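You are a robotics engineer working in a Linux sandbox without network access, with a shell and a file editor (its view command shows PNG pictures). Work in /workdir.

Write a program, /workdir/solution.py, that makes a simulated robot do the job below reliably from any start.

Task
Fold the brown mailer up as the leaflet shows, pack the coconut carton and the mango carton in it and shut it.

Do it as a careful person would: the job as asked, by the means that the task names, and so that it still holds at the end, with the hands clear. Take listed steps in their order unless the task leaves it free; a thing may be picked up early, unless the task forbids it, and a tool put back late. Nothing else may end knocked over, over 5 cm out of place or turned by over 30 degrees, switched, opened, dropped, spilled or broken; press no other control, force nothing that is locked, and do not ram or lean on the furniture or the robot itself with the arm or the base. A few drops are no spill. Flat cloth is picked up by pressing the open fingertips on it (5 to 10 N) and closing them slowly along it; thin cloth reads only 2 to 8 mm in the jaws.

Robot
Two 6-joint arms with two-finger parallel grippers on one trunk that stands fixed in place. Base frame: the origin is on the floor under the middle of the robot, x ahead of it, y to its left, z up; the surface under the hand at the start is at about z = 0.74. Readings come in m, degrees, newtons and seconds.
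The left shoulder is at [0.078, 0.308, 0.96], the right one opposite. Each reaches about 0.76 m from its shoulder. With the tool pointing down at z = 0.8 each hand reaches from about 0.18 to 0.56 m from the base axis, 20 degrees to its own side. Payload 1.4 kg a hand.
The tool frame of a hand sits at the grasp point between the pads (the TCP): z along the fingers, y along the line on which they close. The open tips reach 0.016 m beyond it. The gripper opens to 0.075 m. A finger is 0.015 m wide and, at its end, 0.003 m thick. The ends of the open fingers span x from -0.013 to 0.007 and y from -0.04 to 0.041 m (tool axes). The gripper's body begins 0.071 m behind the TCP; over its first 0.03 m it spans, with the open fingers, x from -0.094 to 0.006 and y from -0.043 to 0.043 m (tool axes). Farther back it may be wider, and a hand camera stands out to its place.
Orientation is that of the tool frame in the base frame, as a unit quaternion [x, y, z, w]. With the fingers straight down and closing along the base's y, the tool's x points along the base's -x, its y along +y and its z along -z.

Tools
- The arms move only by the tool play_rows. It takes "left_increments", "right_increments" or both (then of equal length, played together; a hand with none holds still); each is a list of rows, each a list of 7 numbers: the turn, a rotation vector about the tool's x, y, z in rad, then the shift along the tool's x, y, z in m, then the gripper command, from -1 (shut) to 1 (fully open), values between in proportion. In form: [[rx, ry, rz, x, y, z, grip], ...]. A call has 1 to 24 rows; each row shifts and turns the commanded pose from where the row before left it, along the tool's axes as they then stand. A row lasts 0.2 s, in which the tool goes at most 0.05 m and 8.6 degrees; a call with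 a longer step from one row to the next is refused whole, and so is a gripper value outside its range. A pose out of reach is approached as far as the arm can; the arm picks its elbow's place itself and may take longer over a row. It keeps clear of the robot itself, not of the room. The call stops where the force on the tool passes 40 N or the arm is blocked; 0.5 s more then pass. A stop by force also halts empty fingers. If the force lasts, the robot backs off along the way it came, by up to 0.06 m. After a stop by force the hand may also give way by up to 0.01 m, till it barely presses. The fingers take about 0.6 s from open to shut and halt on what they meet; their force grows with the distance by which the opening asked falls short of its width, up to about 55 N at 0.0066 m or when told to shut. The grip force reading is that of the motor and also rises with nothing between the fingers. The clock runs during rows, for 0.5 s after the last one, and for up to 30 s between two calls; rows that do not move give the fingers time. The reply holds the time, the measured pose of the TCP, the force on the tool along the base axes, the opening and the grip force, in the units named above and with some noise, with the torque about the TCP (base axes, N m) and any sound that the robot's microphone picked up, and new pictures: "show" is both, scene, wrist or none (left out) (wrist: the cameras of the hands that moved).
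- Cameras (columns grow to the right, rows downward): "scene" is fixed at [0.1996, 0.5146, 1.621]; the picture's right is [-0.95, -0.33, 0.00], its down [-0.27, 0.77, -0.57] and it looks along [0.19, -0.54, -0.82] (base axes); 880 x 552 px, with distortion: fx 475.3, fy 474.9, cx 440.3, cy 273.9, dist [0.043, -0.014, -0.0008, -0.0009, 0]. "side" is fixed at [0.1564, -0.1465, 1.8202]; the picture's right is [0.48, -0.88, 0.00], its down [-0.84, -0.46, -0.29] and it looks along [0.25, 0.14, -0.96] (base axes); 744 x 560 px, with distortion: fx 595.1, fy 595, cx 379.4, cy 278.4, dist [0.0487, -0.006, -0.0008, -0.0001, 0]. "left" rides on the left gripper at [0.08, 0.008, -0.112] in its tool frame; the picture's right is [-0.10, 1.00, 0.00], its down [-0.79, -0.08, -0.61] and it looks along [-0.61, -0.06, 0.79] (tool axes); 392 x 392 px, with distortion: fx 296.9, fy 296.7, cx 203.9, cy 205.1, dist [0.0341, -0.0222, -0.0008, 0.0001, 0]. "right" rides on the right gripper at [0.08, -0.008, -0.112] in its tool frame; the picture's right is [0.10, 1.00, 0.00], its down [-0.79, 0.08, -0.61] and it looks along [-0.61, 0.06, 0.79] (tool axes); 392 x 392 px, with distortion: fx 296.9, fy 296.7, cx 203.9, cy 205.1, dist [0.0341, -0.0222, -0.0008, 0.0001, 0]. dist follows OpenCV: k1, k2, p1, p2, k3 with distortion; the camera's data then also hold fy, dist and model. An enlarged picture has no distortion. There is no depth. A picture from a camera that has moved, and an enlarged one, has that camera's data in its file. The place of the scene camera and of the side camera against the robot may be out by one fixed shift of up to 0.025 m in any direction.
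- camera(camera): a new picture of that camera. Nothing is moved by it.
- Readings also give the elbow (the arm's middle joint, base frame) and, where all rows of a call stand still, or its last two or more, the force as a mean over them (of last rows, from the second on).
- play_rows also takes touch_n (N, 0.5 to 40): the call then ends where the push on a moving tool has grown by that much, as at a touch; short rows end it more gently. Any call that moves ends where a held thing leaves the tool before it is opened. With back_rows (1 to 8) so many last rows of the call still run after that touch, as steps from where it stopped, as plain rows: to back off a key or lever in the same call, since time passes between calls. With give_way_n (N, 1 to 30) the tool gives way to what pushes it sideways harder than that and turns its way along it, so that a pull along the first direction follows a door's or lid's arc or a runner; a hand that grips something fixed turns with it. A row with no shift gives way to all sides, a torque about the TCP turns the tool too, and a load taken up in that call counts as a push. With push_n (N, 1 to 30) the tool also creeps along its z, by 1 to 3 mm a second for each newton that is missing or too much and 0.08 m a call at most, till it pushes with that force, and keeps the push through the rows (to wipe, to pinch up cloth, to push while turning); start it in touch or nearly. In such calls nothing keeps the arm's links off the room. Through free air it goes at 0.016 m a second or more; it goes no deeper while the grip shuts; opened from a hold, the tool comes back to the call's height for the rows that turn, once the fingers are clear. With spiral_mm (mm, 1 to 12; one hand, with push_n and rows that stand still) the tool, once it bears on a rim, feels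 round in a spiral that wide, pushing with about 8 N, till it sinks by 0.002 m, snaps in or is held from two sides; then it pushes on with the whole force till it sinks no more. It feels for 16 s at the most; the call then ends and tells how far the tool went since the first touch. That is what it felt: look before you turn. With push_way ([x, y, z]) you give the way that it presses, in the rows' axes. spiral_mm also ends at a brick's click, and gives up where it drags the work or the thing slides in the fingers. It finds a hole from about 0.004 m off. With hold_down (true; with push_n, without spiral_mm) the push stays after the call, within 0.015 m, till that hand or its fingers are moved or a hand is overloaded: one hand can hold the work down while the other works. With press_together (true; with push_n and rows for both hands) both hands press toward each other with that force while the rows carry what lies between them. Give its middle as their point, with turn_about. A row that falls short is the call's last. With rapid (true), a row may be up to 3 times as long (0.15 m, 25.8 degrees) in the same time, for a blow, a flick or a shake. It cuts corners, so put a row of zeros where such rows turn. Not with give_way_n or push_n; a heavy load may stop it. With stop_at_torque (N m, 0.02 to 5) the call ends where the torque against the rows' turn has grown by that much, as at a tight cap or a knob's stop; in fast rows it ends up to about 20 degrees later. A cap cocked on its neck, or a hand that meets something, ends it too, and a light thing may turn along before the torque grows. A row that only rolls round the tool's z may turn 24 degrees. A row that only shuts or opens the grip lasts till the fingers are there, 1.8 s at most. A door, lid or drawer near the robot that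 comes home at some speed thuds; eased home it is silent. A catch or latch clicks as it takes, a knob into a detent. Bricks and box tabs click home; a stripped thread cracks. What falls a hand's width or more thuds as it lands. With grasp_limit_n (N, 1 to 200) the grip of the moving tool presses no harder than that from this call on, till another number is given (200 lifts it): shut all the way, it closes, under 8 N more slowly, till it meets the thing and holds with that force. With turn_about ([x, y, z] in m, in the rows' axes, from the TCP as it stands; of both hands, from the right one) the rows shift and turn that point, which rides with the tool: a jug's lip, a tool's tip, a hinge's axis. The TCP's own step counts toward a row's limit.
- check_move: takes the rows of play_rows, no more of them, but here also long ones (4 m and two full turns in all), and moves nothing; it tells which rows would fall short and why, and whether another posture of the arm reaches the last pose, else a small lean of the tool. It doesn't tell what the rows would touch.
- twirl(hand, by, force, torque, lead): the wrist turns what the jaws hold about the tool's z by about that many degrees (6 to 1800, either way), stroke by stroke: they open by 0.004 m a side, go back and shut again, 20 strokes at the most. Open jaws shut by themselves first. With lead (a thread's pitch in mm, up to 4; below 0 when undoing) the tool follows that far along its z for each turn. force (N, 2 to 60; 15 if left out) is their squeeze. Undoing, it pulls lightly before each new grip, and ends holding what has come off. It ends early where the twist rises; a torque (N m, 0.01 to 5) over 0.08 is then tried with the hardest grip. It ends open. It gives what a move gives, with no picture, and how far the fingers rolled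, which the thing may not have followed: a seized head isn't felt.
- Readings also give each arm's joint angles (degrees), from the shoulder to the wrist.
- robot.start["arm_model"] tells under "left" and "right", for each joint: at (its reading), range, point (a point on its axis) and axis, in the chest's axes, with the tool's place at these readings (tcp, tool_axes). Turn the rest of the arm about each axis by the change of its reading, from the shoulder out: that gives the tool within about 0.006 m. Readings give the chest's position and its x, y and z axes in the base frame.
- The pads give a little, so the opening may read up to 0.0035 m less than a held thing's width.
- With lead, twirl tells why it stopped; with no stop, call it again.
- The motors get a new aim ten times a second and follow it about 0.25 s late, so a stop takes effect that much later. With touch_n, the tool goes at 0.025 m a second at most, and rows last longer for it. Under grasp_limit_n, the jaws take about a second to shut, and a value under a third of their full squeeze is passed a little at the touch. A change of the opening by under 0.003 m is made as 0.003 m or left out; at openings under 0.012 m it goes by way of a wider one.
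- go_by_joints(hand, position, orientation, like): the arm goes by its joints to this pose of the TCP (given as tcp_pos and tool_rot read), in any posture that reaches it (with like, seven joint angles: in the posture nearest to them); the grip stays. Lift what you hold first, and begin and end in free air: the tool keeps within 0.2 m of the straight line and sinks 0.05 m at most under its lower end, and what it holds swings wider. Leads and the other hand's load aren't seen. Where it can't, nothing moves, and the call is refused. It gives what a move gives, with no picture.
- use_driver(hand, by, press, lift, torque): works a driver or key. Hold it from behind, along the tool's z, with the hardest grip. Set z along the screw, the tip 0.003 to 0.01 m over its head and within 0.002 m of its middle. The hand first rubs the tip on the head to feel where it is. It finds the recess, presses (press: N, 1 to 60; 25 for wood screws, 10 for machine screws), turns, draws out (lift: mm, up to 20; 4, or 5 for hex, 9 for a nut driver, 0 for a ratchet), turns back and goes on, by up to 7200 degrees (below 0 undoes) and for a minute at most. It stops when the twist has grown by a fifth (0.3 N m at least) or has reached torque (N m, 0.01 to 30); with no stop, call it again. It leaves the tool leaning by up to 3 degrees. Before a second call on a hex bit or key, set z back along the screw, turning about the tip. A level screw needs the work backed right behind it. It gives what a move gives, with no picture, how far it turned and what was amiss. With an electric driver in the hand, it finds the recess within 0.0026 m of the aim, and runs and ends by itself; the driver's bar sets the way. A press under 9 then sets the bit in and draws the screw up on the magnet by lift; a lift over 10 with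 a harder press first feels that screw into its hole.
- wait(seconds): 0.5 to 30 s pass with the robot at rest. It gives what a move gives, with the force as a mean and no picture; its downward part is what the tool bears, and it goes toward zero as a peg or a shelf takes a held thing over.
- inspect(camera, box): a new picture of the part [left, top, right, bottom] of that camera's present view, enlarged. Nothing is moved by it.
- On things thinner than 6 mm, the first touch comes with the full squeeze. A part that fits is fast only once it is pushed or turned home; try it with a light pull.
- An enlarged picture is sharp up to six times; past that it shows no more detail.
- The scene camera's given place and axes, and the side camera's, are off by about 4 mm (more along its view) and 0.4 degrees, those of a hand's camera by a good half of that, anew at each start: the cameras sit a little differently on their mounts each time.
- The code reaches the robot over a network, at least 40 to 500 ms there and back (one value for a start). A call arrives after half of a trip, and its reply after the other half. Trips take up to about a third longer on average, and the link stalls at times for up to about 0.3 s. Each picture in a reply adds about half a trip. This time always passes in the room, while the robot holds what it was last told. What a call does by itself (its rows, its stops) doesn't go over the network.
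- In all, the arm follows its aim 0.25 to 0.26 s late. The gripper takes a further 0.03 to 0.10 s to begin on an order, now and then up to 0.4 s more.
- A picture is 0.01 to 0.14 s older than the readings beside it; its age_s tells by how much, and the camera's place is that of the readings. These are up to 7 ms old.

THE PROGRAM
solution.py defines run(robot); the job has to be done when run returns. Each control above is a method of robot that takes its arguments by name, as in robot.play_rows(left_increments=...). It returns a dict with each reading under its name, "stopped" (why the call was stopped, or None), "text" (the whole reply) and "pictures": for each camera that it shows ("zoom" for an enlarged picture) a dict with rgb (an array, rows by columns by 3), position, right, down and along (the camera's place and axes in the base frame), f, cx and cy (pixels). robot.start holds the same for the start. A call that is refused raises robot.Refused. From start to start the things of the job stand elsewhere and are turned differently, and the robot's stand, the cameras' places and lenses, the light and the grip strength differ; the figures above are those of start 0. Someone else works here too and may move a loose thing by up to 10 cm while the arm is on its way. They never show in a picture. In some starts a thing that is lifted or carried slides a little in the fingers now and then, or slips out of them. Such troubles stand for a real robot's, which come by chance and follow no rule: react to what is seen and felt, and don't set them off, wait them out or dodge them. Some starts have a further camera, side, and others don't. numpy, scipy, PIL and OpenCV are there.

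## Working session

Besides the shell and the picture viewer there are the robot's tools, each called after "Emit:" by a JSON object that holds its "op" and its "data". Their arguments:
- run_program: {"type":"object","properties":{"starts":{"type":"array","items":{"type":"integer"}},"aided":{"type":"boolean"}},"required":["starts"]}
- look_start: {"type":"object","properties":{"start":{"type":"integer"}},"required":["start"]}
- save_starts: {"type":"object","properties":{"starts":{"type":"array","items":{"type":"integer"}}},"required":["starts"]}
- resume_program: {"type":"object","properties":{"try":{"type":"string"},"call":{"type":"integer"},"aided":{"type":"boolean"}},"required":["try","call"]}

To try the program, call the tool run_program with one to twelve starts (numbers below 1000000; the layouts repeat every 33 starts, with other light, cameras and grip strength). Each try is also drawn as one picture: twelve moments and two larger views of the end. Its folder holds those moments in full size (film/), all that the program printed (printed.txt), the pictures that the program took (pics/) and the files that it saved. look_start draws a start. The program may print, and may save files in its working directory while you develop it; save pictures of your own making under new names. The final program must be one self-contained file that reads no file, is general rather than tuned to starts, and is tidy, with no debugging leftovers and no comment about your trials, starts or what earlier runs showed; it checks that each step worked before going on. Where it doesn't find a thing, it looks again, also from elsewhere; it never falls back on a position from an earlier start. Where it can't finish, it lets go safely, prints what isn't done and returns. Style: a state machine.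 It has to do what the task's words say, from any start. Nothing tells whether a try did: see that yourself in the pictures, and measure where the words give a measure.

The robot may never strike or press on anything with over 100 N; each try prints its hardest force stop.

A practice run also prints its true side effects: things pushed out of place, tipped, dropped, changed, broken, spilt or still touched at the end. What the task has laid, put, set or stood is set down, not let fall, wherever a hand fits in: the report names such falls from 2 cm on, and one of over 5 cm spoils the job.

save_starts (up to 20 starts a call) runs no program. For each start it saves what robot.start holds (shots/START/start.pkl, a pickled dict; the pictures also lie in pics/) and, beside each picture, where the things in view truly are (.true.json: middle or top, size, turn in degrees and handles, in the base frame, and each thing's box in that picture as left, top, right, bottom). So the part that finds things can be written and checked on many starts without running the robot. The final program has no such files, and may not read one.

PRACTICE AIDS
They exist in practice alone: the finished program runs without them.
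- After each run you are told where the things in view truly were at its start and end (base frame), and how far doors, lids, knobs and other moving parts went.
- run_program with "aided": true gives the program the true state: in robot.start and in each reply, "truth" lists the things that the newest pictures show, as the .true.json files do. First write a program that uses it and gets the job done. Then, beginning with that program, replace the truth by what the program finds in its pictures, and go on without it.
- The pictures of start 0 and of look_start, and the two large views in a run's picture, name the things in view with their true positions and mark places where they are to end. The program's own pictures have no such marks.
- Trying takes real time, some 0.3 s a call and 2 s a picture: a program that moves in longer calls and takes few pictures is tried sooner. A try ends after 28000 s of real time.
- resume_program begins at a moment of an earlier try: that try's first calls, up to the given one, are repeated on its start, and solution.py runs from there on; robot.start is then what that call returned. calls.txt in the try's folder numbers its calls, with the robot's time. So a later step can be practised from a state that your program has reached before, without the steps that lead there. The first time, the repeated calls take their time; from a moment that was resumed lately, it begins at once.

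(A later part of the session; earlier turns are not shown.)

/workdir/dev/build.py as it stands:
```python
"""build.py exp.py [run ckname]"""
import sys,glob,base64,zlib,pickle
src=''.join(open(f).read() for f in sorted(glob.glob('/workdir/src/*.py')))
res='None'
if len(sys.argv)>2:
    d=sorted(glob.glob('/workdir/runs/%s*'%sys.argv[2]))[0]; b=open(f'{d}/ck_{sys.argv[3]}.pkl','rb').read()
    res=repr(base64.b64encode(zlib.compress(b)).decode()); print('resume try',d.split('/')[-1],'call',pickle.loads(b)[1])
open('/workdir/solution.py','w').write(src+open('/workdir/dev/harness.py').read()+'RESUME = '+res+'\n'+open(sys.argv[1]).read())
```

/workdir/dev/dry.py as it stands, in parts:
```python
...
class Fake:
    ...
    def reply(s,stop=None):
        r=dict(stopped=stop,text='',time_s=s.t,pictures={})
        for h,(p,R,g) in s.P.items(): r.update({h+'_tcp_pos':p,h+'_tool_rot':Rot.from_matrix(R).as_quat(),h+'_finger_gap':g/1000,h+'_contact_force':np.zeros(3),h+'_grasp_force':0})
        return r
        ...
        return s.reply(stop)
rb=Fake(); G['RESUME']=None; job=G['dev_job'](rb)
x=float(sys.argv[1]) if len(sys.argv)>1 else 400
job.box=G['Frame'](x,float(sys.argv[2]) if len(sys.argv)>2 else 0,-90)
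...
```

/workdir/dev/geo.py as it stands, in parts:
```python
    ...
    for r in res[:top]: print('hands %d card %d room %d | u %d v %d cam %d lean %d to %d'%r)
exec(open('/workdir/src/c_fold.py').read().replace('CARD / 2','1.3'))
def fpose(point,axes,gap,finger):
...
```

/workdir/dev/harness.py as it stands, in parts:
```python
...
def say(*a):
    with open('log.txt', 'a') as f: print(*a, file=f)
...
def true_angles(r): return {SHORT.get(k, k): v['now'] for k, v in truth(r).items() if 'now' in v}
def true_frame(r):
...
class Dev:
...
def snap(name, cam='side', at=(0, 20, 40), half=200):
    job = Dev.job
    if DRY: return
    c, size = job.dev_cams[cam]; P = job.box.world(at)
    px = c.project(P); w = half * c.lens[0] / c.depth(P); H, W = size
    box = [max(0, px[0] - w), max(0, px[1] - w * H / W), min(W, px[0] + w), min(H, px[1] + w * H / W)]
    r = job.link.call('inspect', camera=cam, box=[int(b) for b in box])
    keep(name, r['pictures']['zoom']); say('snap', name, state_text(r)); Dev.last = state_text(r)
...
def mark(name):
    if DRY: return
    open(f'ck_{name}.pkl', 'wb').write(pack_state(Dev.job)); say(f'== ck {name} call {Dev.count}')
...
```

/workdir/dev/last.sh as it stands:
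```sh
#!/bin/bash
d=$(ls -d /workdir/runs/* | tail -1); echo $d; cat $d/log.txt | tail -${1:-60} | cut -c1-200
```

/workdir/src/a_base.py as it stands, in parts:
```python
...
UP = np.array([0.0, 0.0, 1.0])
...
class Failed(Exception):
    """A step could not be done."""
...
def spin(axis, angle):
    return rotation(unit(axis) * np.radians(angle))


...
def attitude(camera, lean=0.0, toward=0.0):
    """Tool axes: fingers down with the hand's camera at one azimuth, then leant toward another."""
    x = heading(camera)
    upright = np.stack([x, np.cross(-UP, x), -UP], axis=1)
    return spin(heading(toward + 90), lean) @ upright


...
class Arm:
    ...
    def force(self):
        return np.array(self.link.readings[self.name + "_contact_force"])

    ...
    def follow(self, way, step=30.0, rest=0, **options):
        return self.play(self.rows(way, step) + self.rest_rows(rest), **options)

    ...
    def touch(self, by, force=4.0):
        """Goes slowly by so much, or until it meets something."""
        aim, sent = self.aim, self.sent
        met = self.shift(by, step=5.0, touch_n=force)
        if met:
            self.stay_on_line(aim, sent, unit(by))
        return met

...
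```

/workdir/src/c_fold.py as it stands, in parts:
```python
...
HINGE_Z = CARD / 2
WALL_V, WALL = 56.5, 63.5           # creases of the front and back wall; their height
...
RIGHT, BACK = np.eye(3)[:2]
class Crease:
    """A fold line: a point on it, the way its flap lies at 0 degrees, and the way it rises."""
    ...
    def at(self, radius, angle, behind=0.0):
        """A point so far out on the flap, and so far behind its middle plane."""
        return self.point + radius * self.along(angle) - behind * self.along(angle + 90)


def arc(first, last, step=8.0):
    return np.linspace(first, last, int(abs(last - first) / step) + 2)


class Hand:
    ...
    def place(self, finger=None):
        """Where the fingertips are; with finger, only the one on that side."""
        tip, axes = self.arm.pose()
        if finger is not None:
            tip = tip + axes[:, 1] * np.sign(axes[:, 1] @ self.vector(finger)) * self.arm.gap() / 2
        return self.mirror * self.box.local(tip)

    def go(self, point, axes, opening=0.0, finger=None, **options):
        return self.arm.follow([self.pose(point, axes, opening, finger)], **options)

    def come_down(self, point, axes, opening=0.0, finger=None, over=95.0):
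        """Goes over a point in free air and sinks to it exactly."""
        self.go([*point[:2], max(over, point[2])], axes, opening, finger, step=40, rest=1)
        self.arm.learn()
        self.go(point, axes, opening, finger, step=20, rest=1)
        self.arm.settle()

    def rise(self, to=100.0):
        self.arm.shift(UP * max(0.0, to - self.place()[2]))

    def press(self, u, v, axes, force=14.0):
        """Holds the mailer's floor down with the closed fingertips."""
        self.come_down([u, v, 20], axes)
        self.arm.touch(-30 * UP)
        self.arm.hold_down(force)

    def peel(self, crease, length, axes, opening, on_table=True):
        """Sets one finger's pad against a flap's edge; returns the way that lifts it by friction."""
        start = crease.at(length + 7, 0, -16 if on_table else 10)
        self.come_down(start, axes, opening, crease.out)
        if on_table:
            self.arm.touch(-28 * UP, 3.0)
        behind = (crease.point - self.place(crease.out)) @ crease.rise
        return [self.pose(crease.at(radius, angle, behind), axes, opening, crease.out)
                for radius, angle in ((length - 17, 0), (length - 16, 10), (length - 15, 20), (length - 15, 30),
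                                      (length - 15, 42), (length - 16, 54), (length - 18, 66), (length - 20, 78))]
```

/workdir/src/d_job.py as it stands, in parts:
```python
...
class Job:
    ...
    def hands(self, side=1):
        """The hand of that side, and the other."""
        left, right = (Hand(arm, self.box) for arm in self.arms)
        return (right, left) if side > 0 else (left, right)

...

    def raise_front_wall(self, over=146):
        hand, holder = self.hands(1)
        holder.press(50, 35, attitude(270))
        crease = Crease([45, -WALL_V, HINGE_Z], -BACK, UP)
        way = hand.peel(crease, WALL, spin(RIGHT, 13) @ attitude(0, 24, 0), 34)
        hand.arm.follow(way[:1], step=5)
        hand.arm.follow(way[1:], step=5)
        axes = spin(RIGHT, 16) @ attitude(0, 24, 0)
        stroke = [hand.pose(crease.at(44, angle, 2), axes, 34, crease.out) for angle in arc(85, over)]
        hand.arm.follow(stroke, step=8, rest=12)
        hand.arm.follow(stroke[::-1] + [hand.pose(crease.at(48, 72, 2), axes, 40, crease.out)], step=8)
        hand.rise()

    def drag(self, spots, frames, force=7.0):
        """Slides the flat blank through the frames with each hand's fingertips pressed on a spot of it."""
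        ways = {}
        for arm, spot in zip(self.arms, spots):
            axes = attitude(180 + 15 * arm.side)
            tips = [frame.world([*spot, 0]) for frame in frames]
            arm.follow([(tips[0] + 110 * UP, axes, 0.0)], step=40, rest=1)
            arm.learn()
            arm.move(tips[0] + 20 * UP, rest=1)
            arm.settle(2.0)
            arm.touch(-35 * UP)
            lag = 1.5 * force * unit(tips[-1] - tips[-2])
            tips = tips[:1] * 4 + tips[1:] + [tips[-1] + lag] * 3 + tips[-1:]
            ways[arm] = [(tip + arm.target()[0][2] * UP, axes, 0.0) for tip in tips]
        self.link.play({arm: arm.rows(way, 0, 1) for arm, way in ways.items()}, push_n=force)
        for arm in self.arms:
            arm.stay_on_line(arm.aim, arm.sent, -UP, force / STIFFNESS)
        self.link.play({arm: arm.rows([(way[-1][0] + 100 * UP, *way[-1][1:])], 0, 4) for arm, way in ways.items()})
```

View /tmp/a.png

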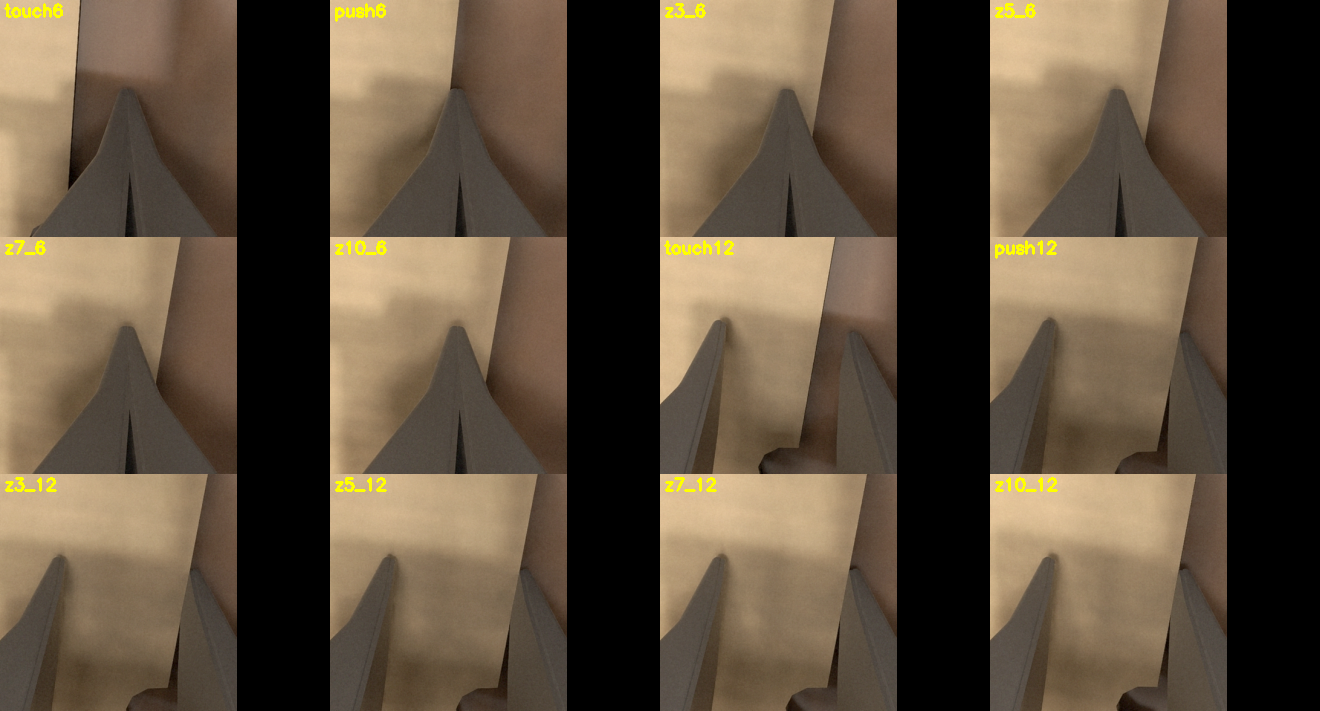

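```bash
cd /workdir; python - <<'EOF'
s=open('src/c_fold.py').read()
i=s.index('    def peel(')
s=s[:i]+'''    def peel(self, crease, length, axes, opening=32.0):
        """Lifts a flap off the table by the friction of one finger's pad, pressed against its edge."""
        self.come_down(crease.at(length + 6, 0, -16), axes, opening, crease.out)
        self.arm.touch(-28 * UP, 2.5)
        behind = (crease.point - self.place(crease.out)) @ crease.rise
        self.arm.follow([self.pose(crease.at(length - inward, angle, behind), axes, opening, crease.out)
                         for inward, angle in ((20, 0), (20, 0), (20, 12), (19, 24), (18, 36))], step=4)
'''
s=s.replace("force=14.0","force=22.0")
open('src/c_fold.py','w').write(s)
s=open('src/d_job.py').read()
i=s.index('    def raise_front_wall'); j=s.index('    def drag(')
s=s[:i]+'''    def raise_front_wall(self, over=146):
        hand, holder = self.hands(1)
        holder.press(50, 35, attitude(270))
        crease = Crease([45, -WALL_V, HINGE_Z], -BACK, UP)
        hand.peel(crease, WALL, attitude(0, 12, 270))

        def pose(angle, radius=44):
            axes = spin(RIGHT, 12) @ attitude(0, np.interp(angle, (40, 100), (0, 24)), 0)
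            return hand.pose(crease.at(radius, angle, 2), axes, 32, crease.out)

        stroke = [pose(angle) for angle in arc(48, over)]
        hand.arm.follow(stroke, step=8, rest=12)
        hand.arm.follow(stroke[:3:-1] + [pose(70, 50)], step=8)
        hand.rise()

'''+s[j:]
open('src/d_job.py','w').write(s)
EOF
cat > /tmp/e.py <<'EOF'
def experiment(job):
    job.raise_front_wall()
    snap('front'); mark('front')
EOF
python dev/build.py /tmp/e.py 019 canon; sed -i "s/G\['RESUME'\]=None; job=G\['dev_job'\](rb)/G['RESUME']=None; G['JOINT_FRICTION']=np.zeros(6); job=G['dev_job'](rb)/; s/h+'_grasp_force':0/h+'_grasp_force':0,h+'_torque':np.zeros(3)/; s/else 400/else 378/" dev/dry.py; python dev/dry.py
```

```text
resume try 019_start32 call 113
call 8 ['r'] {'HANDS': (0, ('cam', 'body'))}
call 9 ['r'] {'HANDS': (0, ('cam', 'body'))}
call 11 ['r'] {'HANDS': (11, ('cam', 'f-1_4'))}
calls 12 time 30
```

Emit:
{"op": "resume_program", "data": {"try": "019_start32", "call": 113, "aided": true}}

```text
start 32: the program ran to its end; ended at 246 s after 18 calls; force stops 0; side effects: mailer is still touched; picture: runs/023_start32/film.png
truly, at the start (base frame, m): brown mailer middle [0.347, -0.007, 0.741], turned -97.0 degrees; coconut carton middle [0.411, 0.362, 0.75], turned -127.0 degrees; brown mailer inside top [0.351, -0.007, 0.743], turned -97.0 degrees; mango carton middle [0.432, -0.413, 0.75], turned 156.0 degrees; brown mailer left inner wall middle [0.369, 0.186, 0.741], turned to 0.0 degrees (shut 90.0, open 0.0); brown mailer left wall top middle [0.365, 0.152, 0.741], turned to 0.0 degrees (shut 90.0, open 0.0); brown mailer right inner wall middle [0.325, -0.2, 0.741], turned to 0.0 degrees (shut 90.0, open 0.0); brown mailer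 right wall top middle [0.329, -0.166, 0.741], turned to 0.0 degrees (shut 90.0, open 0.0); brown mailer left outer wall middle [0.361, 0.117, 0.741], turned to -0.0 degrees (shut 90.0, open 0.0); brown mailer right outer wall middle [0.333, -0.131, 0.741], turned to -0.0 degrees (shut 90.0, open 0.0); brown mailer right back ear middle [0.42, -0.131, 0.741], turned to 0.0 degrees (shut 90.0, open 0.0); brown mailer left front ear middle [0.274, 0.117, 0.741], turned to -0.0 degrees (shut 90.0, open 0.0); brown mailer left back ear middle [0.446, 0.097, 0.741], turned to 0.0 degrees (shut 90.0, open 0.0); brown mailer right front ear middle [0.248, -0.111, 0.741], turned to -0.0 degrees (shut 90.0, open 0.0); brown mailer right lid wing middle [0.509, -0.131, 0.741], turned to 0.0 degrees (shut 90.0, open 0.0); brown mailer back wall middle [0.435, -0.017, 0.741], turned to -0.0 degrees (shut 90.0, open 0.0)
truly, at the end (base frame, m): brown mailer middle [0.378, -0.002, 0.741], turned -93.0 degrees; coconut carton middle [0.411, 0.362, 0.75], turned -127.0 degrees; brown mailer inside top [0.382, -0.003, 0.743], turned -93.0 degrees; mango carton middle [0.432, -0.413, 0.75], turned 156.0 degrees; brown mailer back wall middle [0.466, -0.006, 0.741], turned to 0.0 degrees (shut 90.0, open 0.0); brown mailer left outer wall middle [0.384, 0.122, 0.742], turned to 0.0 degrees (shut 90.0, open 0.0); brown mailer left back ear middle [0.47, 0.109, 0.742], turned to 0.0 degrees (shut 90.0, open 0.0); brown mailer left wall top middle [0.385, 0.157, 0.742], turned to -0.1 degrees (shut 90.0, open 0.0); brown mailer front wall middle [0.291, 0.001, 0.742], turned to 0.2 degrees (shut 90.0, open 0.0); brown mailer right front ear middle [0.287, -0.114, 0.742], turned to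 0.0 degrees (shut 90.0, open 0.0); brown mailer left front ear middle [0.297, 0.116, 0.742], turned to 0.0 degrees (shut 90.0, open 0.0); brown mailer left inner wall middle [0.387, 0.191, 0.742], turned to 0.1 degrees (shut 90.0, open 0.0); brown mailer lid middle [0.553, -0.01, 0.742], turned to -0.0 degrees (shut 90.0, open 0.0); brown mailer right outer wall middle [0.373, -0.127, 0.742], turned to 0.0 degrees (shut 90.0, open 0.0); brown mailer left lid wing middle [0.558, 0.095, 0.742], turned to 0.0 degrees (shut 90.0, open 0.0); brown mailer right wall top middle [0.371, -0.162, 0.742], turned to -0.0 degrees (shut 90.0, open 0.0)
truly, parts that move: brown mailer left inner wall turns from 90 (shut) to 0 (open) degrees: 0 at the start, 0 to 0.1 on the way, 0.1 at the end; brown mailer left wall top turns from 90 (shut) to 0 (open) degrees: 0 at the start, -0.1 to 0 on the way, -0.1 at the end; brown mailer right inner wall turns from 90 (shut) to 0 (open) degrees: 0 at the start, 0 to 0 on the way, 0 at the end; brown mailer right wall top turns from 90 (shut) to 0 (open) degrees: 0 at the start, 0 to 0 on the way, -0 at the end; brown mailer left outer wall turns from 90 (shut) to 0 (open) degrees: -0 at the start, -0 to -0 on the way, 0 at the end; brown mailer right outer wall turns from 90 (shut) to 0 (open) degrees: -0 at the start, -0 to -0 on the way, 0 at the end; brown mailer right back ear turns from 90 (shut) to 0 (open) degrees: 0 at the start, 0 to 0 on the way, 0 at the end; brown mailer left front ear turns from 90 (shut) to 0 (open) degrees: -0 at the start, -0 to -0 on the way, 0 at the end
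```

```bash
cd /workdir; dev/last.sh 70
```

```text
/workdir/runs/023_start32
#114 209s l tip -45 30 91 |e 5 -5 -4 |F -2 -3 -0 |g 0  [378 -2 2 -93/0] 
#115 211s l tip -53 33 20 |e -3 -2 0 |F 0 -0 1 |g 0  
#118 215s l tip -49 35 5 |e 0 0 15 |F -1 -2 0 |g 0 STOP  [378 -2 1 -93/0] 
#119 217s l tip -50 34 1 |e 1 -1 -4 |F -1 3 23 |g 0  
#120 222s r tip 46 -97 102 |e 1 13 4 |F 2 -0 1 |g 33  
#121 223s r tip 44 -109 23 |e -1 1 3 |F 0 -0 1 |g 33  
#125 229s r tip 46 -110 5 |e 1 1 12 |F -0 0 -1 |g 33 STOP  
#126 234s r tip 44 -81 31 |e -1 -3 0 |F -2 1 -1 |g 33  
#127 239s r tip 42 -11 28 |e -3 -6 -2 |F 2 -1 1 |g 33  
#129 244s r tip 42 -63 49 |e -3 -3 -2 |F 2 -1 -0 |g 33  
snap front [378 -2 1 -93/0] 
== ck front call 131
```

```bash
cd /workdir; python - <<'EOF'
s=open('src/c_fold.py').read()
i=s.index('    def peel(')
s=s[:i]+'''    def peel(self, crease, length, axes, opening=32.0):
        """Lifts a flap off the table by the friction of one finger's pad, pressed against its edge."""
        for depth in (2.5, 3.5, 2.0, 4.5):
            self.come_down(crease.at(length + 5, 0, -16), axes, opening, crease.out, over=45)
            self.arm.touch(-28 * UP, 3.0)
            behind = (crease.point - self.place(crease.out)) @ crease.rise + depth
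            way = [self.pose(crease.at(length - inward, angle, behind), axes, opening, crease.out)
                   for inward, angle in ((-3, 0), (20, 0), (20, 3), (20, 6), (20, 9), (20, 12), (20, 24), (19, 36))]
            self.arm.follow(way, step=4)
            if np.linalg.norm(self.place(crease.out) - crease.point) > length - 13:
                return
            self.rise(45)
        raise Failed("a flap didn't come up off the table")
'''
open('src/c_fold.py','w').write(s)
s=open('src/d_job.py').read()
s=s.replace("holder.press(50, 35, attitude(270))","holder.press(50, 35, attitude(300))")
s=s.replace("        hand.peel(crease, WALL,","        hand.go([45, -110, 100], attitude(0, 12, 270), 32, step=40)\n        hand.peel(crease, WALL,")
open('src/d_job.py','w').write(s)
s=open('dev/dry.py').read()
s=s.replace("rb=Fake();","G['Hand'].peel=lambda s,c,l,a,o=32.,**k: s.arm.follow([s.pose(c.at(r,an,b),a,o,c.out) for r,an,b in((l+5,0,-45),(l+5,0,0),(l,0,0),(l,18,0),(l-3,36,0))])\nrb=Fake();")
open('dev/dry.py','w').write(s)
EOF
python dev/build.py /tmp/e.py 019 canon; python dev/dry.py
```

```text
resume try 019_start32 call 113
call 7 ['r'] {'HANDS': (10, ('body', 'f-1_3'))}
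call 8 ['r'] {'HANDS': (10, ('body', 'f-1_3'))}
call 9 ['r'] {'HANDS': (10, ('body', 'f-1_3'))}
calls 10 time 24
```

Emit:
{"op": "resume_program", "data": {"try": "019_start32", "call": 113, "aided": true}}

```text
start 32: the program ran to its end; ended at 274 s after 36 calls; force stops 0; side effects: mailer is still touched; picture: runs/024_start32/film.png
truly, at the start (base frame, m): brown mailer middle [0.347, -0.007, 0.741], turned -97.0 degrees; coconut carton middle [0.411, 0.362, 0.75], turned -127.0 degrees; brown mailer inside top [0.351, -0.007, 0.743], turned -97.0 degrees; mango carton middle [0.432, -0.413, 0.75], turned 156.0 degrees; brown mailer left inner wall middle [0.369, 0.186, 0.741], turned to 0.0 degrees (shut 90.0, open 0.0); brown mailer left wall top middle [0.365, 0.152, 0.741], turned to 0.0 degrees (shut 90.0, open 0.0); brown mailer right inner wall middle [0.325, -0.2, 0.741], turned to 0.0 degrees (shut 90.0, open 0.0); brown mailer right wall top middle [0.329, -0.166, 0.741], turned to 0.0 degrees (shut 90.0, open 0.0); brown mailer left outer wall middle [0.361, 0.117, 0.741], turned to -0.0 degrees (shut 90.0, open 0.0); brown mailer right outer wall middle [0.333, -0.131, 0.741], turned to -0.0 degrees (shut 90.0, open 0.0); brown mailer right back ear middle [0.42, -0.131, 0.741], turned to 0.0 degrees (shut 90.0, open 0.0); brown mailer left front ear middle [0.274, 0.117, 0.741], turned to -0.0 degrees (shut 90.0, open 0.0); brown mailer left back ear middle [0.446, 0.097, 0.741], turned to 0.0 degrees (shut 90.0, open 0.0); brown mailer right front ear middle [0.248, -0.111, 0.741], turned to -0.0 degrees (shut 90.0, open 0.0); brown mailer right lid wing middle [0.509, -0.131, 0.741], turned to 0.0 degrees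 (shut 90.0, open 0.0); brown mailer back wall middle [0.435, -0.017, 0.741], turned to -0.0 degrees (shut 90.0, open 0.0)
truly, at the end (base frame, m): brown mailer middle [0.38, -0.003, 0.741], turned -91.0 degrees; coconut carton middle [0.411, 0.362, 0.75], turned -127.0 degrees; brown mailer inside top [0.384, -0.004, 0.743], turned -91.0 degrees; mango carton middle [0.432, -0.413, 0.75], turned 156.0 degrees; brown mailer front wall middle [0.292, -0.001, 0.742], turned to 0.8 degrees (shut 90.0, open 0.0); brown mailer back wall middle [0.468, -0.005, 0.741], turned to 0.0 degrees (shut 90.0, open 0.0); brown mailer left back ear middle [0.469, 0.109, 0.742], turned to 0.0 degrees (shut 90.0, open 0.0); brown mailer left outer wall middle [0.383, 0.122, 0.742], turned to 0.0 degrees (shut 90.0, open 0.0); brown mailer right front ear middle [0.291, -0.116, 0.742], turned to 0.0 degrees (shut 90.0, open 0.0); brown mailer left wall top middle [0.384, 0.156, 0.742], turned to -0.1 degrees (shut 90.0, open 0.0); brown mailer right outer wall middle [0.377, -0.128, 0.742], turned to 0.0 degrees (shut 90.0, open 0.0); brown mailer left front ear middle [0.296, 0.113, 0.742], turned to 0.0 degrees (shut 90.0, open 0.0); brown mailer lid middle [0.555, -0.007, 0.741], turned to -0.0 degrees (shut 90.0, open 0.0); brown mailer left inner wall middle [0.385, 0.191, 0.742], turned to 0.1 degrees (shut 90.0, open 0.0); brown mailer left lid wing middle [0.557, 0.098, 0.742], turned to 0.0 degrees (shut 90.0, open 0.0); brown mailer right wall top middle [0.376, -0.163, 0.742], turned to -0.0 degrees (shut 90.0, open 0.0)
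truly, parts that move: brown mailer left inner wall turns from 90 (shut) to 0 (open) degrees: 0 at the start, 0 to 0.1 on the way, 0.1 at the end; brown mailer left wall top turns from 90 (shut) to 0 (open) degrees: 0 at the start, -0.1 to 0 on the way, -0.1 at the end; brown mailer right inner wall turns from 90 (shut) to 0 (open) degrees: 0 at the start, 0 to 0 on the way, 0 at the end; brown mailer right wall top turns from 90 (shut) to 0 (open) degrees: 0 at the start, 0 to 0 on the way, -0 at the end; brown mailer left outer wall turns from 90 (shut) to 0 (open) degrees: -0 at the start, -0 to -0 on the way, 0 at the end; brown mailer right outer wall turns from 90 (shut) to 0 (open) degrees: -0 at the start, -0 to -0 on the way, 0 at the end; brown mailer right back ear turns from 90 (shut) to 0 (open) degrees: 0 at the start, 0 to 0 on the way, 0 at the end; brown mailer left front ear turns from 90 (shut) to 0 (open) degrees: -0 at the start, -0 to -0 on the way, 0 at the end
```

```bash
cd /workdir; dev/last.sh 70
```

```text
/workdir/runs/024_start32
#114 209s l tip -46 30 91 |e 4 -5 -4 |F -2 -3 -0 |g 0  [378 -2 2 -93/0] 
#115 211s l tip -53 33 20 |e -3 -2 -0 |F 0 -0 1 |g 0  
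#119 217s l tip -49 36 5 |e 1 1 15 |F -1 -3 1 |g 0 STOP  
#120 219s l tip -49 35 1 |e 1 0 -4 |F 1 3 24 |g 0  [378 -2 1 -93/0] 
#121 223s r tip 77 -92 111 |e 32 18 11 |F 2 -2 0 |g 33 right hand out of reach, approached as far as the arm can: row 13 (row 13: the arm would meet the other arm; short by 0.03 m and 7.0 degrees) 
#122 224s r tip 44 -109 50 |e -1 0 1 |F 1 -0 2 |g 33  
#123 226s r tip 46 -109 22 |e 1 0 2 |F 1 -0 2 |g 33  
#127 232s r tip 46 -108 4 |e 1 1 12 |F 0 -0 4 |g 33 STOP  
#128 236s r tip 44 -81 28 |e -1 -2 0 |F -1 0 -1 |g 33  [379 -2 1 -92/0] 
#131 240s r tip 43 -109 22 |e -2 1 1 |F 1 0 1 |g 33  
#133 243s r tip 45 -108 4 |e 0 1 12 |F 2 -1 0 |g 33 STOP  
#134 247s r tip 44 -81 27 |e -1 -2 -0 |F -0 -0 -0 |g 33  [379 -3 1 -92/0] 
#137 251s r tip 42 -108 21 |e -3 2 0 |F 0 0 1 |g 33  
#141 257s r tip 46 -110 4 |e 1 -0 12 |F 2 -0 3 |g 33 STOP  
#142 261s r tip 44 -82 29 |e -1 -4 0 |F -0 0 -2 |g 33  
#145 265s r tip 44 -109 20 |e -1 0 -1 |F 0 1 2 |g 33  
#147 268s r tip 47 -108 4 |e 2 1 12 |F -2 0 4 |g 33 STOP  
#148 273s r tip 45 -81 26 |e 0 -1 -1 |F 0 -0 -2 |g 33  [380 -3 1 -91/0] 
FAILED a flap didn't come up off the table
```

```bash
cd /workdir; cat > /tmp/e.py <<'EOF'
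def trial(job, lean, opening, over, depth, pause, lifts, u=45):
    job.box = true_frame(job.link.readings); hand = job.hands(1)[0]; arm = hand.arm
    crease = Crease([u, -WALL_V, HINGE_Z], -BACK, UP); length = 63.8
    axes = spin(np.cross(UP, crease.out), lean) @ attitude(0)
    edge = crease.at(length + 5, 0)
    hand.come_down(edge + 16 * UP, axes, opening, crease.out, over=30)
    arm.touch(-28 * UP, 3)
    z0 = hand.place(crease.out)[2]
    b = np.r_[(edge - (over + 5) * crease.out)[:2], z0 - depth]
    arm.follow([hand.pose(p, axes, opening, crease.out) for p in (b + (over + 3) * crease.out, b)], step=4, rest=pause)
    def st():
        p = hand.place(crease.out); F = arm.force() @ job.box.axes
        return f"({-p[1] - 120.3:.0f} z{p[2]:.1f} F{F[1]:.0f},{F[2]:.0f} a{true_angles(job.link.readings).get('front', -9):.1f})"
    out = [st()]
    for z, step in lifts:
        hand.go(b + z * UP, axes, opening, crease.out, step=step); out.append(st())
    say(f'lean {lean} gap {opening} over {over} d {depth} z0 {z0:.1f}', *out)
    hand.go(edge + 6 * UP + 4 * crease.out, axes, opening, crease.out, step=5)
    hand.rise(30)
def experiment(job):
    hand, holder = job.hands(1); Dev.quiet = True
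    holder.press(50, 35, attitude(300), 24)
    hand.go([45, -135, 100], attitude(0, 12, 270), 32, step=40)
    fine = [(z, 2) for z in (2, 4, 6, 8, 10, 12)]
    for args in ((12, 30, 20, 0, 0, fine), (12, 30, 20, 2.5, 0, fine), (12, 30, 13, 2.5, 0, fine), (12, 30, 20, 1, 0, [(12, 2)]), (12, 30, 20, 1, 0, [(12, 12)]),
                 (20, 30, 20, 0, 0, fine), (20, 30, 14, 0, 0, fine), (8, 60, 20, 2, 0, fine), (16, 30, 26, 0, 0, fine)):
        trial(job, *args)
EOF
python dev/build.py /tmp/e.py 019 canon
```

```text
resume try 019_start32 call 113
```

Emit:
{"op": "resume_program", "data": {"try": "019_start32", "call": 113, "aided": true}}

```text
start 32: the program ran to its end; ended at 385 s after 119 calls; force stops 0; side effects: mailer is still touched; picture: runs/025_start32/film.png
truly, at the start (base frame, m): brown mailer middle [0.347, -0.007, 0.741], turned -97.0 degrees; coconut carton middle [0.411, 0.362, 0.75], turned -127.0 degrees; brown mailer inside top [0.351, -0.007, 0.743], turned -97.0 degrees; mango carton middle [0.432, -0.413, 0.75], turned 156.0 degrees; brown mailer left inner wall middle [0.369, 0.186, 0.741], turned to 0.0 degrees (shut 90.0, open 0.0); brown mailer left wall top middle [0.365, 0.152, 0.741], turned to 0.0 degrees (shut 90.0, open 0.0); brown mailer right inner wall middle [0.325, -0.2, 0.741], turned to 0.0 degrees (shut 90.0, open 0.0); brown mailer right wall top middle [0.329, -0.166, 0.741], turned to 0.0 degrees (shut 90.0, open 0.0); brown mailer left outer wall middle [0.361, 0.117, 0.741], turned to -0.0 degrees (shut 90.0, open 0.0); brown mailer right outer wall middle [0.333, -0.131, 0.741], turned to -0.0 degrees (shut 90.0, open 0.0); brown mailer right back ear middle [0.42, -0.131,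 0.741], turned to 0.0 degrees (shut 90.0, open 0.0); brown mailer left front ear middle [0.274, 0.117, 0.741], turned to -0.0 degrees (shut 90.0, open 0.0); brown mailer left back ear middle [0.446, 0.097, 0.741], turned to 0.0 degrees (shut 90.0, open 0.0); brown mailer right front ear middle [0.248, -0.111, 0.741], turned to -0.0 degrees (shut 90.0, open 0.0); brown mailer right lid wing middle [0.509, -0.131, 0.741], turned to 0.0 degrees (shut 90.0, open 0.0); brown mailer back wall middle [0.435, -0.017, 0.741], turned to -0.0 degrees (shut 90.0, open 0.0)
truly, at the end (base frame, m): brown mailer middle [0.383, -0.005, 0.741], turned -89.0 degrees; coconut carton middle [0.411, 0.362, 0.75], turned -127.0 degrees; brown mailer inside top [0.387, -0.005, 0.743], turned -89.0 degrees; mango carton middle [0.432, -0.413, 0.75], turned 156.0 degrees; brown mailer front wall middle [0.295, -0.006, 0.742], turned to 0.1 degrees (shut 90.0, open 0.0); brown mailer back wall middle [0.471, -0.004, 0.742], turned to 0.0 degrees (shut 90.0, open 0.0); brown mailer left outer wall middle [0.382, 0.12, 0.742], turned to 0.0 degrees (shut 90.0, open 0.0); brown mailer left back ear middle [0.468, 0.111, 0.742], turned to 0.0 degrees (shut 90.0, open 0.0); brown mailer right front ear middle [0.298, -0.121, 0.742], turned to 0.0 degrees (shut 90.0, open 0.0); brown mailer left wall top middle [0.381, 0.155, 0.742], turned to -0.1 degrees (shut 90.0, open 0.0); brown mailer left front ear middle [0.295, 0.109, 0.742], turned to 0.0 degrees (shut 90.0, open 0.0); brown mailer lid middle [0.557, -0.003, 0.742], turned to -0.0 degrees (shut 90.0, open 0.0); brown mailer left inner wall middle [0.381, 0.189, 0.742], turned to 0.1 degrees (shut 90.0, open 0.0); brown mailer left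 lid wing middle [0.557, 0.102, 0.742], turned to 0.0 degrees (shut 90.0, open 0.0); brown mailer right outer wall middle [0.384, -0.13, 0.742], turned to 0.0 degrees (shut 90.0, open 0.0); brown mailer right back ear middle [0.471, -0.119, 0.742], turned to 0.0 degrees (shut 90.0, open 0.0)
truly, parts that move: brown mailer left inner wall turns from 90 (shut) to 0 (open) degrees: 0 at the start, 0 to 0.1 on the way, 0.1 at the end; brown mailer left wall top turns from 90 (shut) to 0 (open) degrees: 0 at the start, -0.1 to 0 on the way, -0.1 at the end; brown mailer right inner wall turns from 90 (shut) to 0 (open) degrees: 0 at the start, 0 to 0 on the way, 0 at the end; brown mailer right wall top turns from 90 (shut) to 0 (open) degrees: 0 at the start, 0 to 0 on the way, -0 at the end; brown mailer left outer wall turns from 90 (shut) to 0 (open) degrees: -0 at the start, -0 to -0 on the way, 0 at the end; brown mailer right outer wall turns from 90 (shut) to 0 (open) degrees: -0 at the start, -0 to -0 on the way, 0 at the end; brown mailer right back ear turns from 90 (shut) to 0 (open) degrees: 0 at the start, 0 to 0 on the way, 0 at the end; brown mailer left front ear turns from 90 (shut) to 0 (open) degrees: -0 at the start, -0 to -0 on the way, 0 at the end
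```

```bash
cd /workdir; cat $(ls -d runs/* | tail -1)/log.txt | cut -c1-260
```

```text
#121 223s r tip 59 -118 106 |e 14 17 6 |F 2 -1 0 |g 33 right hand out of reach, approached as far as the arm can: row 13 (row 13: the arm would meet the other arm; short by 0.014 m and 3.0 degrees) [378 -2 1 -93/0] 
lean 12 gap 30 over 20 d 0 z0 0.6 (-6 z1.9 F-6,0 a0.0) (-6 z3.4 F-3,-1 a0.7) (-6 z4.4 F-4,-2 a1.4) (-8 z6.3 F-0,-2 a1.2) (-19 z10.0 F0,-1 a1.2) (-20 z12.4 F-0,-1 a1.2) (-20 z13.7 F0,-2 a1.2)
lean 12 gap 30 over 20 d 2.5 z0 0.9 (-6 z0.1 F-6,6 a1.0) (-6 z1.1 F-4,-0 a1.0) (-6 z1.5 F-4,-2 a1.0) (-6 z3.9 F-4,-2 a3.1) (-7 z5.6 F-2,-3 a4.7) (-7 z7.9 F-3,-3 a6.6) (-7 z10.0 F-4,-4 a8.6)
lean 12 gap 30 over 13 d 2.5 z0 0.9 (-0 z0.1 F-5,8 a0.1) (-5 z1.3 F-3,-1 a0.3) (-5 z2.6 F-2,-2 a0.9) (-4 z3.8 F0,-2 a2.0) (-8 z7.5 F0,-1 a1.1) (-11 z9.4 F0,-2 a1.1) (-11 z11.4 F0,-2 a1.1)
lean 12 gap 30 over 20 d 1 z0 0.7 (-6 z1.4 F-5,2 a-0.0) (-19 z13.5 F-0,-1 a0.9)
lean 12 gap 30 over 20 d 1 z0 0.9 (-6 z0.5 F-6,3 a0.0) (-14 z11.9 F-0,-1 a0.4)
lean 20 gap 30 over 20 d 0 z0 1.3 (-6 z0.8 F-9,11 a-0.0) (-5 z1.6 F-5,3 a0.0) (-7 z2.2 F-4,-1 a0.0) (-7 z3.8 F-5,-2 a1.3) (-7 z6.3 F-4,-1 a2.9) (-17 z11.6 F-1,-2 a1.1) (-18 z13.6 F-0,-1 a1.1)
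lean 20 gap 30 over 14 d 0 z0 1.5 (-5 z0.9 F-7,7 a0.9) (-5 z1.5 F-4,0 a1.0) (-5 z2.4 F-3,-1 a1.4) (-5 z3.7 F-1,-3 a2.2) (-5 z5.8 F-2,-3 a4.2) (-5 z7.5 F-2,-3 a5.8) (-5 z10.3 F-3,-3 a7.8)
lean 8 gap 60 over 20 d 2 z0 0.5 (-5 z1.0 F-5,0 a0.6) (-6 z2.3 F-4,-2 a1.1) (-6 z4.0 F-4,-2 a2.4) (-6 z5.6 F-2,-4 a3.8) (-6 z7.1 F-3,-2 a4.8) (-15 z10.3 F-0,-1 a0.7) (-16 z12.3 F1,-2 a0.7)
lean 16 gap 30 over 26 d 0 z0 1.1 (-6 z0.6 F-9,6 a-0.0) (-8 z1.6 F-5,-0 a0.0) (-8 z2.0 F-4,-2 a0.0) (-8 z2.9 F-6,-2 a0.7) (-8 z5.3 F-4,-3 a2.8) (-9 z7.3 F-4,-3 a4.8) (-9 z10.2 F-4,-4 a7.2)
```

```bash
cd /workdir; python - <<'EOF'
s=open('src/c_fold.py').read()
i=s.index('    def peel(')
s=s[:i]+'''    def peel(self, crease, length, axes, push, opening=32.0):
        """Lifts a flap off the table by the friction of one finger's pad, pressed against its edge."""
        for more in (0, 2, 4, 6):
            self.come_down(crease.at(length + 5, 0, -16), axes, opening, crease.out, over=40)
            self.arm.touch(-28 * UP, 3.0)
            level = (self.place(crease.out) - crease.point) @ crease.rise - 2.0
            way = [self.pose(crease.at(length - inward, 0, -level - lift), axes, opening, crease.out)
                   for inward, lift in ((-3, 0), *((push + more, lift) for lift in (0, 2, 4, 6, 9, 12, 15)))]
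            self.arm.follow(way, step=4)
            if (self.place(crease.out) - crease.point) @ crease.out > length - push - more + 7:
                return
            self.rise(40)
        raise Failed("a flap didn't come up off the table")
'''
s=s.replace("force=22.0","force=26.0")
open('src/c_fold.py','w').write(s)
s=open('src/d_job.py').read()
s=s.replace("        hand.go([45, -110, 100], attitude(0, 12, 270), 32, step=40)\n        hand.peel(crease, WALL, attitude(0, 12, 270))","        hand.arm.follow([hand.pose(point, attitude(0, 14, 270), 32) for point in ([170, -110, 110], [45, -110, 60])], step=40)\n        hand.peel(crease, WALL, attitude(0, 14, 270), 29)")
s=s.replace("spin(RIGHT, 12) @","spin(RIGHT, 14) @")
open('src/d_job.py','w').write(s)
s=open('dev/dry.py').read()
s=s.replace("lambda s,c,l,a,o=32.","lambda s,c,l,a,p,o=32.").replace("(l,18,0),(l-3,36,0)","(l,13,0)")
open('dev/dry.py','w').write(s)
EOF
python dev/build.py /tmp/e.py 019 canon; python dev/dry.py
```

```text
resume try 019_start32 call 113Traceback (most recent call last):
  File "/workdir/dev/dry.py", line 46, in <module>
    G['experiment'](job); print('calls',rb.n,'time',round(rb.t)); pickle.dump(rb.frames,open('frames.pkl','wb'))
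    ~~~~~~~~~~~~~~~^^^^^
  File "<string>", line 801, in experiment
  File "<string>", line 780, in trial
  File "<string>", line 561, in come_down
  File "<string>", line 557, in go
  File "<string>", line 542, in pose
  File "<string>", line 538, in vector
AttributeError: 'NoneType' object has no attribute 'axes'
```

Emit:
{"op": "resume_program", "data": {"try": "019_start32", "call": 113, "aided": true}}

```text
start 32: the program ran to its end; ended at 386 s after 120 calls; force stops 0; side effects: mailer is still touched; picture: runs/026_start32/film.png
truly, at the start (base frame, m): brown mailer middle [0.347, -0.007, 0.741], turned -97.0 degrees; coconut carton middle [0.411, 0.362, 0.75], turned -127.0 degrees; brown mailer inside top [0.351, -0.007, 0.743], turned -97.0 degrees; mango carton middle [0.432, -0.413, 0.75], turned 156.0 degrees; brown mailer left inner wall middle [0.369, 0.186, 0.741], turned to 0.0 degrees (shut 90.0, open 0.0); brown mailer left wall top middle [0.365, 0.152, 0.741], turned to 0.0 degrees (shut 90.0, open 0.0); brown mailer right inner wall middle [0.325, -0.2, 0.741], turned to 0.0 degrees (shut 90.0, open 0.0); brown mailer right wall top middle [0.329, -0.166, 0.741], turned to 0.0 degrees (shut 90.0, open 0.0); brown mailer left outer wall middle [0.361, 0.117, 0.741], turned to -0.0 degrees (shut 90.0, open 0.0); brown mailer right outer wall middle [0.333, -0.131, 0.741], turned to -0.0 degrees (shut 90.0, open 0.0); brown mailer right back ear middle [0.42, -0.131, 0.741], turned to 0.0 degrees (shut 90.0, open 0.0); brown mailer left front ear middle [0.274, 0.117, 0.741], turned to -0.0 degrees (shut 90.0, open 0.0); brown mailer left back ear middle [0.446, 0.097, 0.741], turned to 0.0 degrees (shut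 90.0, open 0.0); brown mailer right front ear middle [0.248, -0.111, 0.741], turned to -0.0 degrees (shut 90.0, open 0.0); brown mailer right lid wing middle [0.509, -0.131, 0.741], turned to 0.0 degrees (shut 90.0, open 0.0); brown mailer back wall middle [0.435, -0.017, 0.741], turned to -0.0 degrees (shut 90.0, open 0.0)
truly, at the end (base frame, m): brown mailer middle [0.381, -0.004, 0.741], turned -90.0 degrees; coconut carton middle [0.411, 0.362, 0.75], turned -127.0 degrees; brown mailer inside top [0.385, -0.004, 0.743], turned -90.0 degrees; mango carton middle [0.432, -0.413, 0.75], turned 156.0 degrees; brown mailer front wall middle [0.294, -0.003, 0.742], turned to 0.1 degrees (shut 90.0, open 0.0); brown mailer back wall middle [0.47, -0.004, 0.741], turned to 0.0 degrees (shut 90.0, open 0.0); brown mailer left back ear middle [0.469, 0.111, 0.742], turned to 0.0 degrees (shut 90.0, open 0.0); brown mailer left outer wall middle [0.382, 0.121, 0.742], turned to 0.0 degrees (shut 90.0, open 0.0); brown mailer right front ear middle [0.294, -0.118, 0.742], turned to 0.0 degrees (shut 90.0, open 0.0); brown mailer left wall top middle [0.382, 0.156, 0.742], turned to -0.1 degrees (shut 90.0, open 0.0); brown mailer left front ear middle [0.295, 0.112, 0.742], turned to 0.0 degrees (shut 90.0, open 0.0); brown mailer lid middle [0.556, -0.005, 0.741], turned to -0.0 degrees (shut 90.0, open 0.0); brown mailer left inner wall middle [0.383, 0.19, 0.742], turned to 0.1 degrees (shut 90.0, open 0.0); brown mailer left lid wing middle [0.557, 0.1, 0.742], turned to 0.0 degrees (shut 90.0, open 0.0); brown mailer right outer wall middle [0.381, -0.129, 0.742], turned to 0.0 degrees (shut 90.0, open 0.0); brown mailer right back ear middle [0.467, -0.119, 0.742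], turned to 0.0 degrees (shut 90.0, open 0.0)
truly, parts that move: brown mailer left inner wall turns from 90 (shut) to 0 (open) degrees: 0 at the start, 0 to 0.1 on the way, 0.1 at the end; brown mailer left wall top turns from 90 (shut) to 0 (open) degrees: 0 at the start, -0.1 to 0 on the way, -0.1 at the end; brown mailer right inner wall turns from 90 (shut) to 0 (open) degrees: 0 at the start, 0 to 0 on the way, 0 at the end; brown mailer right wall top turns from 90 (shut) to 0 (open) degrees: 0 at the start, 0 to 0 on the way, -0 at the end; brown mailer left outer wall turns from 90 (shut) to 0 (open) degrees: -0 at the start, -0 to -0 on the way, 0 at the end; brown mailer right outer wall turns from 90 (shut) to 0 (open) degrees: -0 at the start, -0 to -0 on the way, 0 at the end; brown mailer right back ear turns from 90 (shut) to 0 (open) degrees: 0 at the start, 0 to 0 on the way, 0 at the end; brown mailer left front ear turns from 90 (shut) to 0 (open) degrees: -0 at the start, -0 to -0 on the way, 0 at the end
```

```bash
cd /workdir; dev/last.sh 70
```

```text
/workdir/runs/026_start32
#121 223s r tip 60 -118 107 |e 15 17 7 |F 2 -1 0 |g 33 right hand out of reach, approached as far as the arm can: row 13 (row 13: the arm would meet the other arm; short by 0.015 m and 3.0 degrees) [3
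lean 12 gap 30 over 20 d 0 z0 0.8 (-6 z0.8 F-6,3 a-0.0) (-6 z2.4 F-5,-1 a0.6) (-6 z4.1 F-3,-2 a2.2) (-6 z6.0 F-3,-2 a3.9) (-6 z7.8 F-4,-3 a5.3) (-15 z11.6 F-0,-1 a0.4) (-18 z14.4 F0,-1 a0.4)
lean 12 gap 30 over 20 d 2.5 z0 0.9 (-6 z0.3 F-7,7 a0.3) (-6 z1.4 F-5,0 a0.4) (-6 z2.3 F-4,-3 a1.0) (-7 z2.9 F-4,-3 a1.8) (-7 z5.9 F-4,-3 a3.9) (-7 z7.4 F-4,-3 a5.3) (-14 z11.3 F-0,-0 a0.4)
lean 12 gap 30 over 13 d 2.5 z0 0.7 (2 z-0.0 F-7,10 a0.4) (-5 z1.4 F-2,1 a0.4) (-5 z1.9 F-2,-1 a0.4) (-5 z3.8 F-1,-1 a2.2) (-5 z6.3 F-2,-2 a3.6) (-9 z9.0 F-0,-2 a0.9) (-11 z11.1 F1,-2 a0.9)
lean 12 gap 30 over 20 d 1 z0 0.7 (-6 z0.3 F-7,6 a0.8) (-7 z10.0 F-2,-3 a8.3)
lean 12 gap 30 over 20 d 1 z0 1.1 (-6 z0.4 F-6,6 a0.0) (-12 z12.4 F0,-1 a0.2)
lean 20 gap 30 over 20 d 0 z0 1.5 (-6 z0.5 F-9,13 a-0.0) (-6 z1.6 F-7,4 a0.0) (-6 z1.9 F-6,2 a0.0) (-6 z2.4 F-3,-2 a0.3) (-6 z4.9 F-5,-2 a2.4) (-15 z9.9 F0,-1 a0.9) (-18 z13.5 F-0,-1 a0.9)
lean 20 gap 30 over 14 d 0 z0 1.5 (-5 z1.1 F-7,6 a-0.0) (-5 z2.1 F-2,-1 a0.0) (-5 z3.0 F-2,-2 a0.8) (-5 z4.5 F-3,-3 a1.9) (-11 z7.9 F0,-1 a1.1) (-13 z11.7 F-0,-0 a1.1) (-14 z13.6 F1,-2 a1.1)
lean 8 gap 60 over 20 d 2 z0 0.3 (-6 z0.4 F-6,-0 a1.1) (-6 z1.1 F-4,-1 a1.1) (-6 z2.4 F-3,-3 a2.0) (-6 z3.6 F-3,-3 a3.0) (-6 z5.8 F-4,-4 a5.1) (-6 z7.6 F-3,-4 a6.6) (-6 z10.9 F-2,-1 a6.0)
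lean 16 gap 30 over 26 d 0 z0 1.1 (-6 z0.5 F-10,8 a-0.0) (-6 z1.3 F-7,1 a0.0) (-7 z1.6 F-5,-2 a0.0) (-8 z3.0 F-5,-2 a1.0) (-8 z6.0 F-5,-3 a3.8) (-8 z8.1 F-4,-3 a5.5) (-9 z10.0 F-5,-5 a7.3)
```

```bash
cd /workdir; cat > /tmp/e.py <<'EOF'
def experiment(job):
    job.raise_front_wall()
    snap('front'); mark('front')
EOF
python dev/build.py /tmp/e.py 019 canon; python dev/dry.py
```

```text
resume try 019_start32 call 113
call 7 ['r'] {'HANDS': (12, ('body', 'f-1_3'))}
call 8 ['r'] {'HANDS': (12, ('body', 'f-1_3'))}
call 9 ['r'] {'HANDS': (12, ('body', 'f-1_3'))}
calls 10 time 25
```

Emit:
{"op": "resume_program", "data": {"try": "019_start32", "call": 113, "aided": true}}

```text
start 32: the program ran to its end; ended at 248 s after 20 calls; force stops 0; side effects: mailer is still touched; picture: runs/027_start32/film.png
truly, at the start (base frame, m): brown mailer middle [0.347, -0.007, 0.741], turned -97.0 degrees; coconut carton middle [0.411, 0.362, 0.75], turned -127.0 degrees; brown mailer inside top [0.351, -0.007, 0.743], turned -97.0 degrees; mango carton middle [0.432, -0.413, 0.75], turned 156.0 degrees; brown mailer left inner wall middle [0.369, 0.186, 0.741], turned to 0.0 degrees (shut 90.0, open 0.0); brown mailer left wall top middle [0.365, 0.152, 0.741], turned to 0.0 degrees (shut 90.0, open 0.0); brown mailer right inner wall middle [0.325, -0.2, 0.741], turned to 0.0 degrees (shut 90.0, open 0.0); brown mailer right wall top middle [0.329, -0.166, 0.741], turned to 0.0 degrees (shut 90.0, open 0.0); brown mailer left outer wall middle [0.361, 0.117, 0.741], turned to -0.0 degrees (shut 90.0, open 0.0); brown mailer right outer wall middle [0.333, -0.131, 0.741], turned to -0.0 degrees (shut 90.0, open 0.0); brown mailer right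 back ear middle [0.42, -0.131, 0.741], turned to 0.0 degrees (shut 90.0, open 0.0); brown mailer left front ear middle [0.274, 0.117, 0.741], turned to -0.0 degrees (shut 90.0, open 0.0); brown mailer left back ear middle [0.446, 0.097, 0.741], turned to 0.0 degrees (shut 90.0, open 0.0); brown mailer right front ear middle [0.248, -0.111, 0.741], turned to -0.0 degrees (shut 90.0, open 0.0); brown mailer right lid wing middle [0.509, -0.131, 0.741], turned to 0.0 degrees (shut 90.0, open 0.0); brown mailer back wall middle [0.435, -0.017, 0.741], turned to -0.0 degrees (shut 90.0, open 0.0)
truly, at the end (base frame, m): brown mailer middle [0.38, -0.003, 0.741], turned -92.0 degrees; coconut carton middle [0.411, 0.362, 0.75], turned -127.0 degrees; brown mailer inside top [0.384, -0.003, 0.743], turned -92.0 degrees; mango carton middle [0.432, -0.413, 0.75], turned 156.0 degrees; brown mailer back wall middle [0.468, -0.006, 0.742], turned to 0.0 degrees (shut 90.0, open 0.0); brown mailer left back ear middle [0.47, 0.109, 0.742], turned to 0.0 degrees (shut 90.0, open 0.0); brown mailer left outer wall middle [0.383, 0.122, 0.742], turned to 0.0 degrees (shut 90.0, open 0.0); brown mailer left wall top middle [0.384, 0.157, 0.742], turned to -0.1 degrees (shut 90.0, open 0.0); brown mailer front wall middle [0.292, -0.001, 0.742], turned to -0.0 degrees (shut 90.0, open 0.0); brown mailer right front ear middle [0.29, -0.116, 0.742], turned to 0.0 degrees (shut 90.0, open 0.0); brown mailer left front ear middle [0.296, 0.114, 0.742], turned to 0.0 degrees (shut 90.0, open 0.0); brown mailer lid middle [0.554, -0.008, 0.742], turned to -0.0 degrees (shut 90.0, open 0.0); brown mailer left inner wall middle [0.385, 0.191, 0.742], turned to 0.1 degrees (shut 90.0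, open 0.0); brown mailer left lid wing middle [0.557, 0.097, 0.742], turned to 0.0 degrees (shut 90.0, open 0.0); brown mailer right outer wall middle [0.376, -0.128, 0.742], turned to 0.0 degrees (shut 90.0, open 0.0); brown mailer right back ear middle [0.463, -0.121, 0.742], turned to 0.0 degrees (shut 90.0, open 0.0)
truly, parts that move: brown mailer left inner wall turns from 90 (shut) to 0 (open) degrees: 0 at the start, 0 to 0.1 on the way, 0.1 at the end; brown mailer left wall top turns from 90 (shut) to 0 (open) degrees: 0 at the start, -0.1 to 0 on the way, -0.1 at the end; brown mailer right inner wall turns from 90 (shut) to 0 (open) degrees: 0 at the start, 0 to 0 on the way, 0 at the end; brown mailer right wall top turns from 90 (shut) to 0 (open) degrees: 0 at the start, 0 to 0 on the way, -0 at the end; brown mailer left outer wall turns from 90 (shut) to 0 (open) degrees: -0 at the start, -0 to -0 on the way, 0 at the end; brown mailer right outer wall turns from 90 (shut) to 0 (open) degrees: -0 at the start, -0 to -0 on the way, 0 at the end; brown mailer right back ear turns from 90 (shut) to 0 (open) degrees: 0 at the start, 0 to 0 on the way, 0 at the end; brown mailer left front ear turns from 90 (shut) to 0 (open) degrees: -0 at the start, -0 to -0 on the way, 0 at the end
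```

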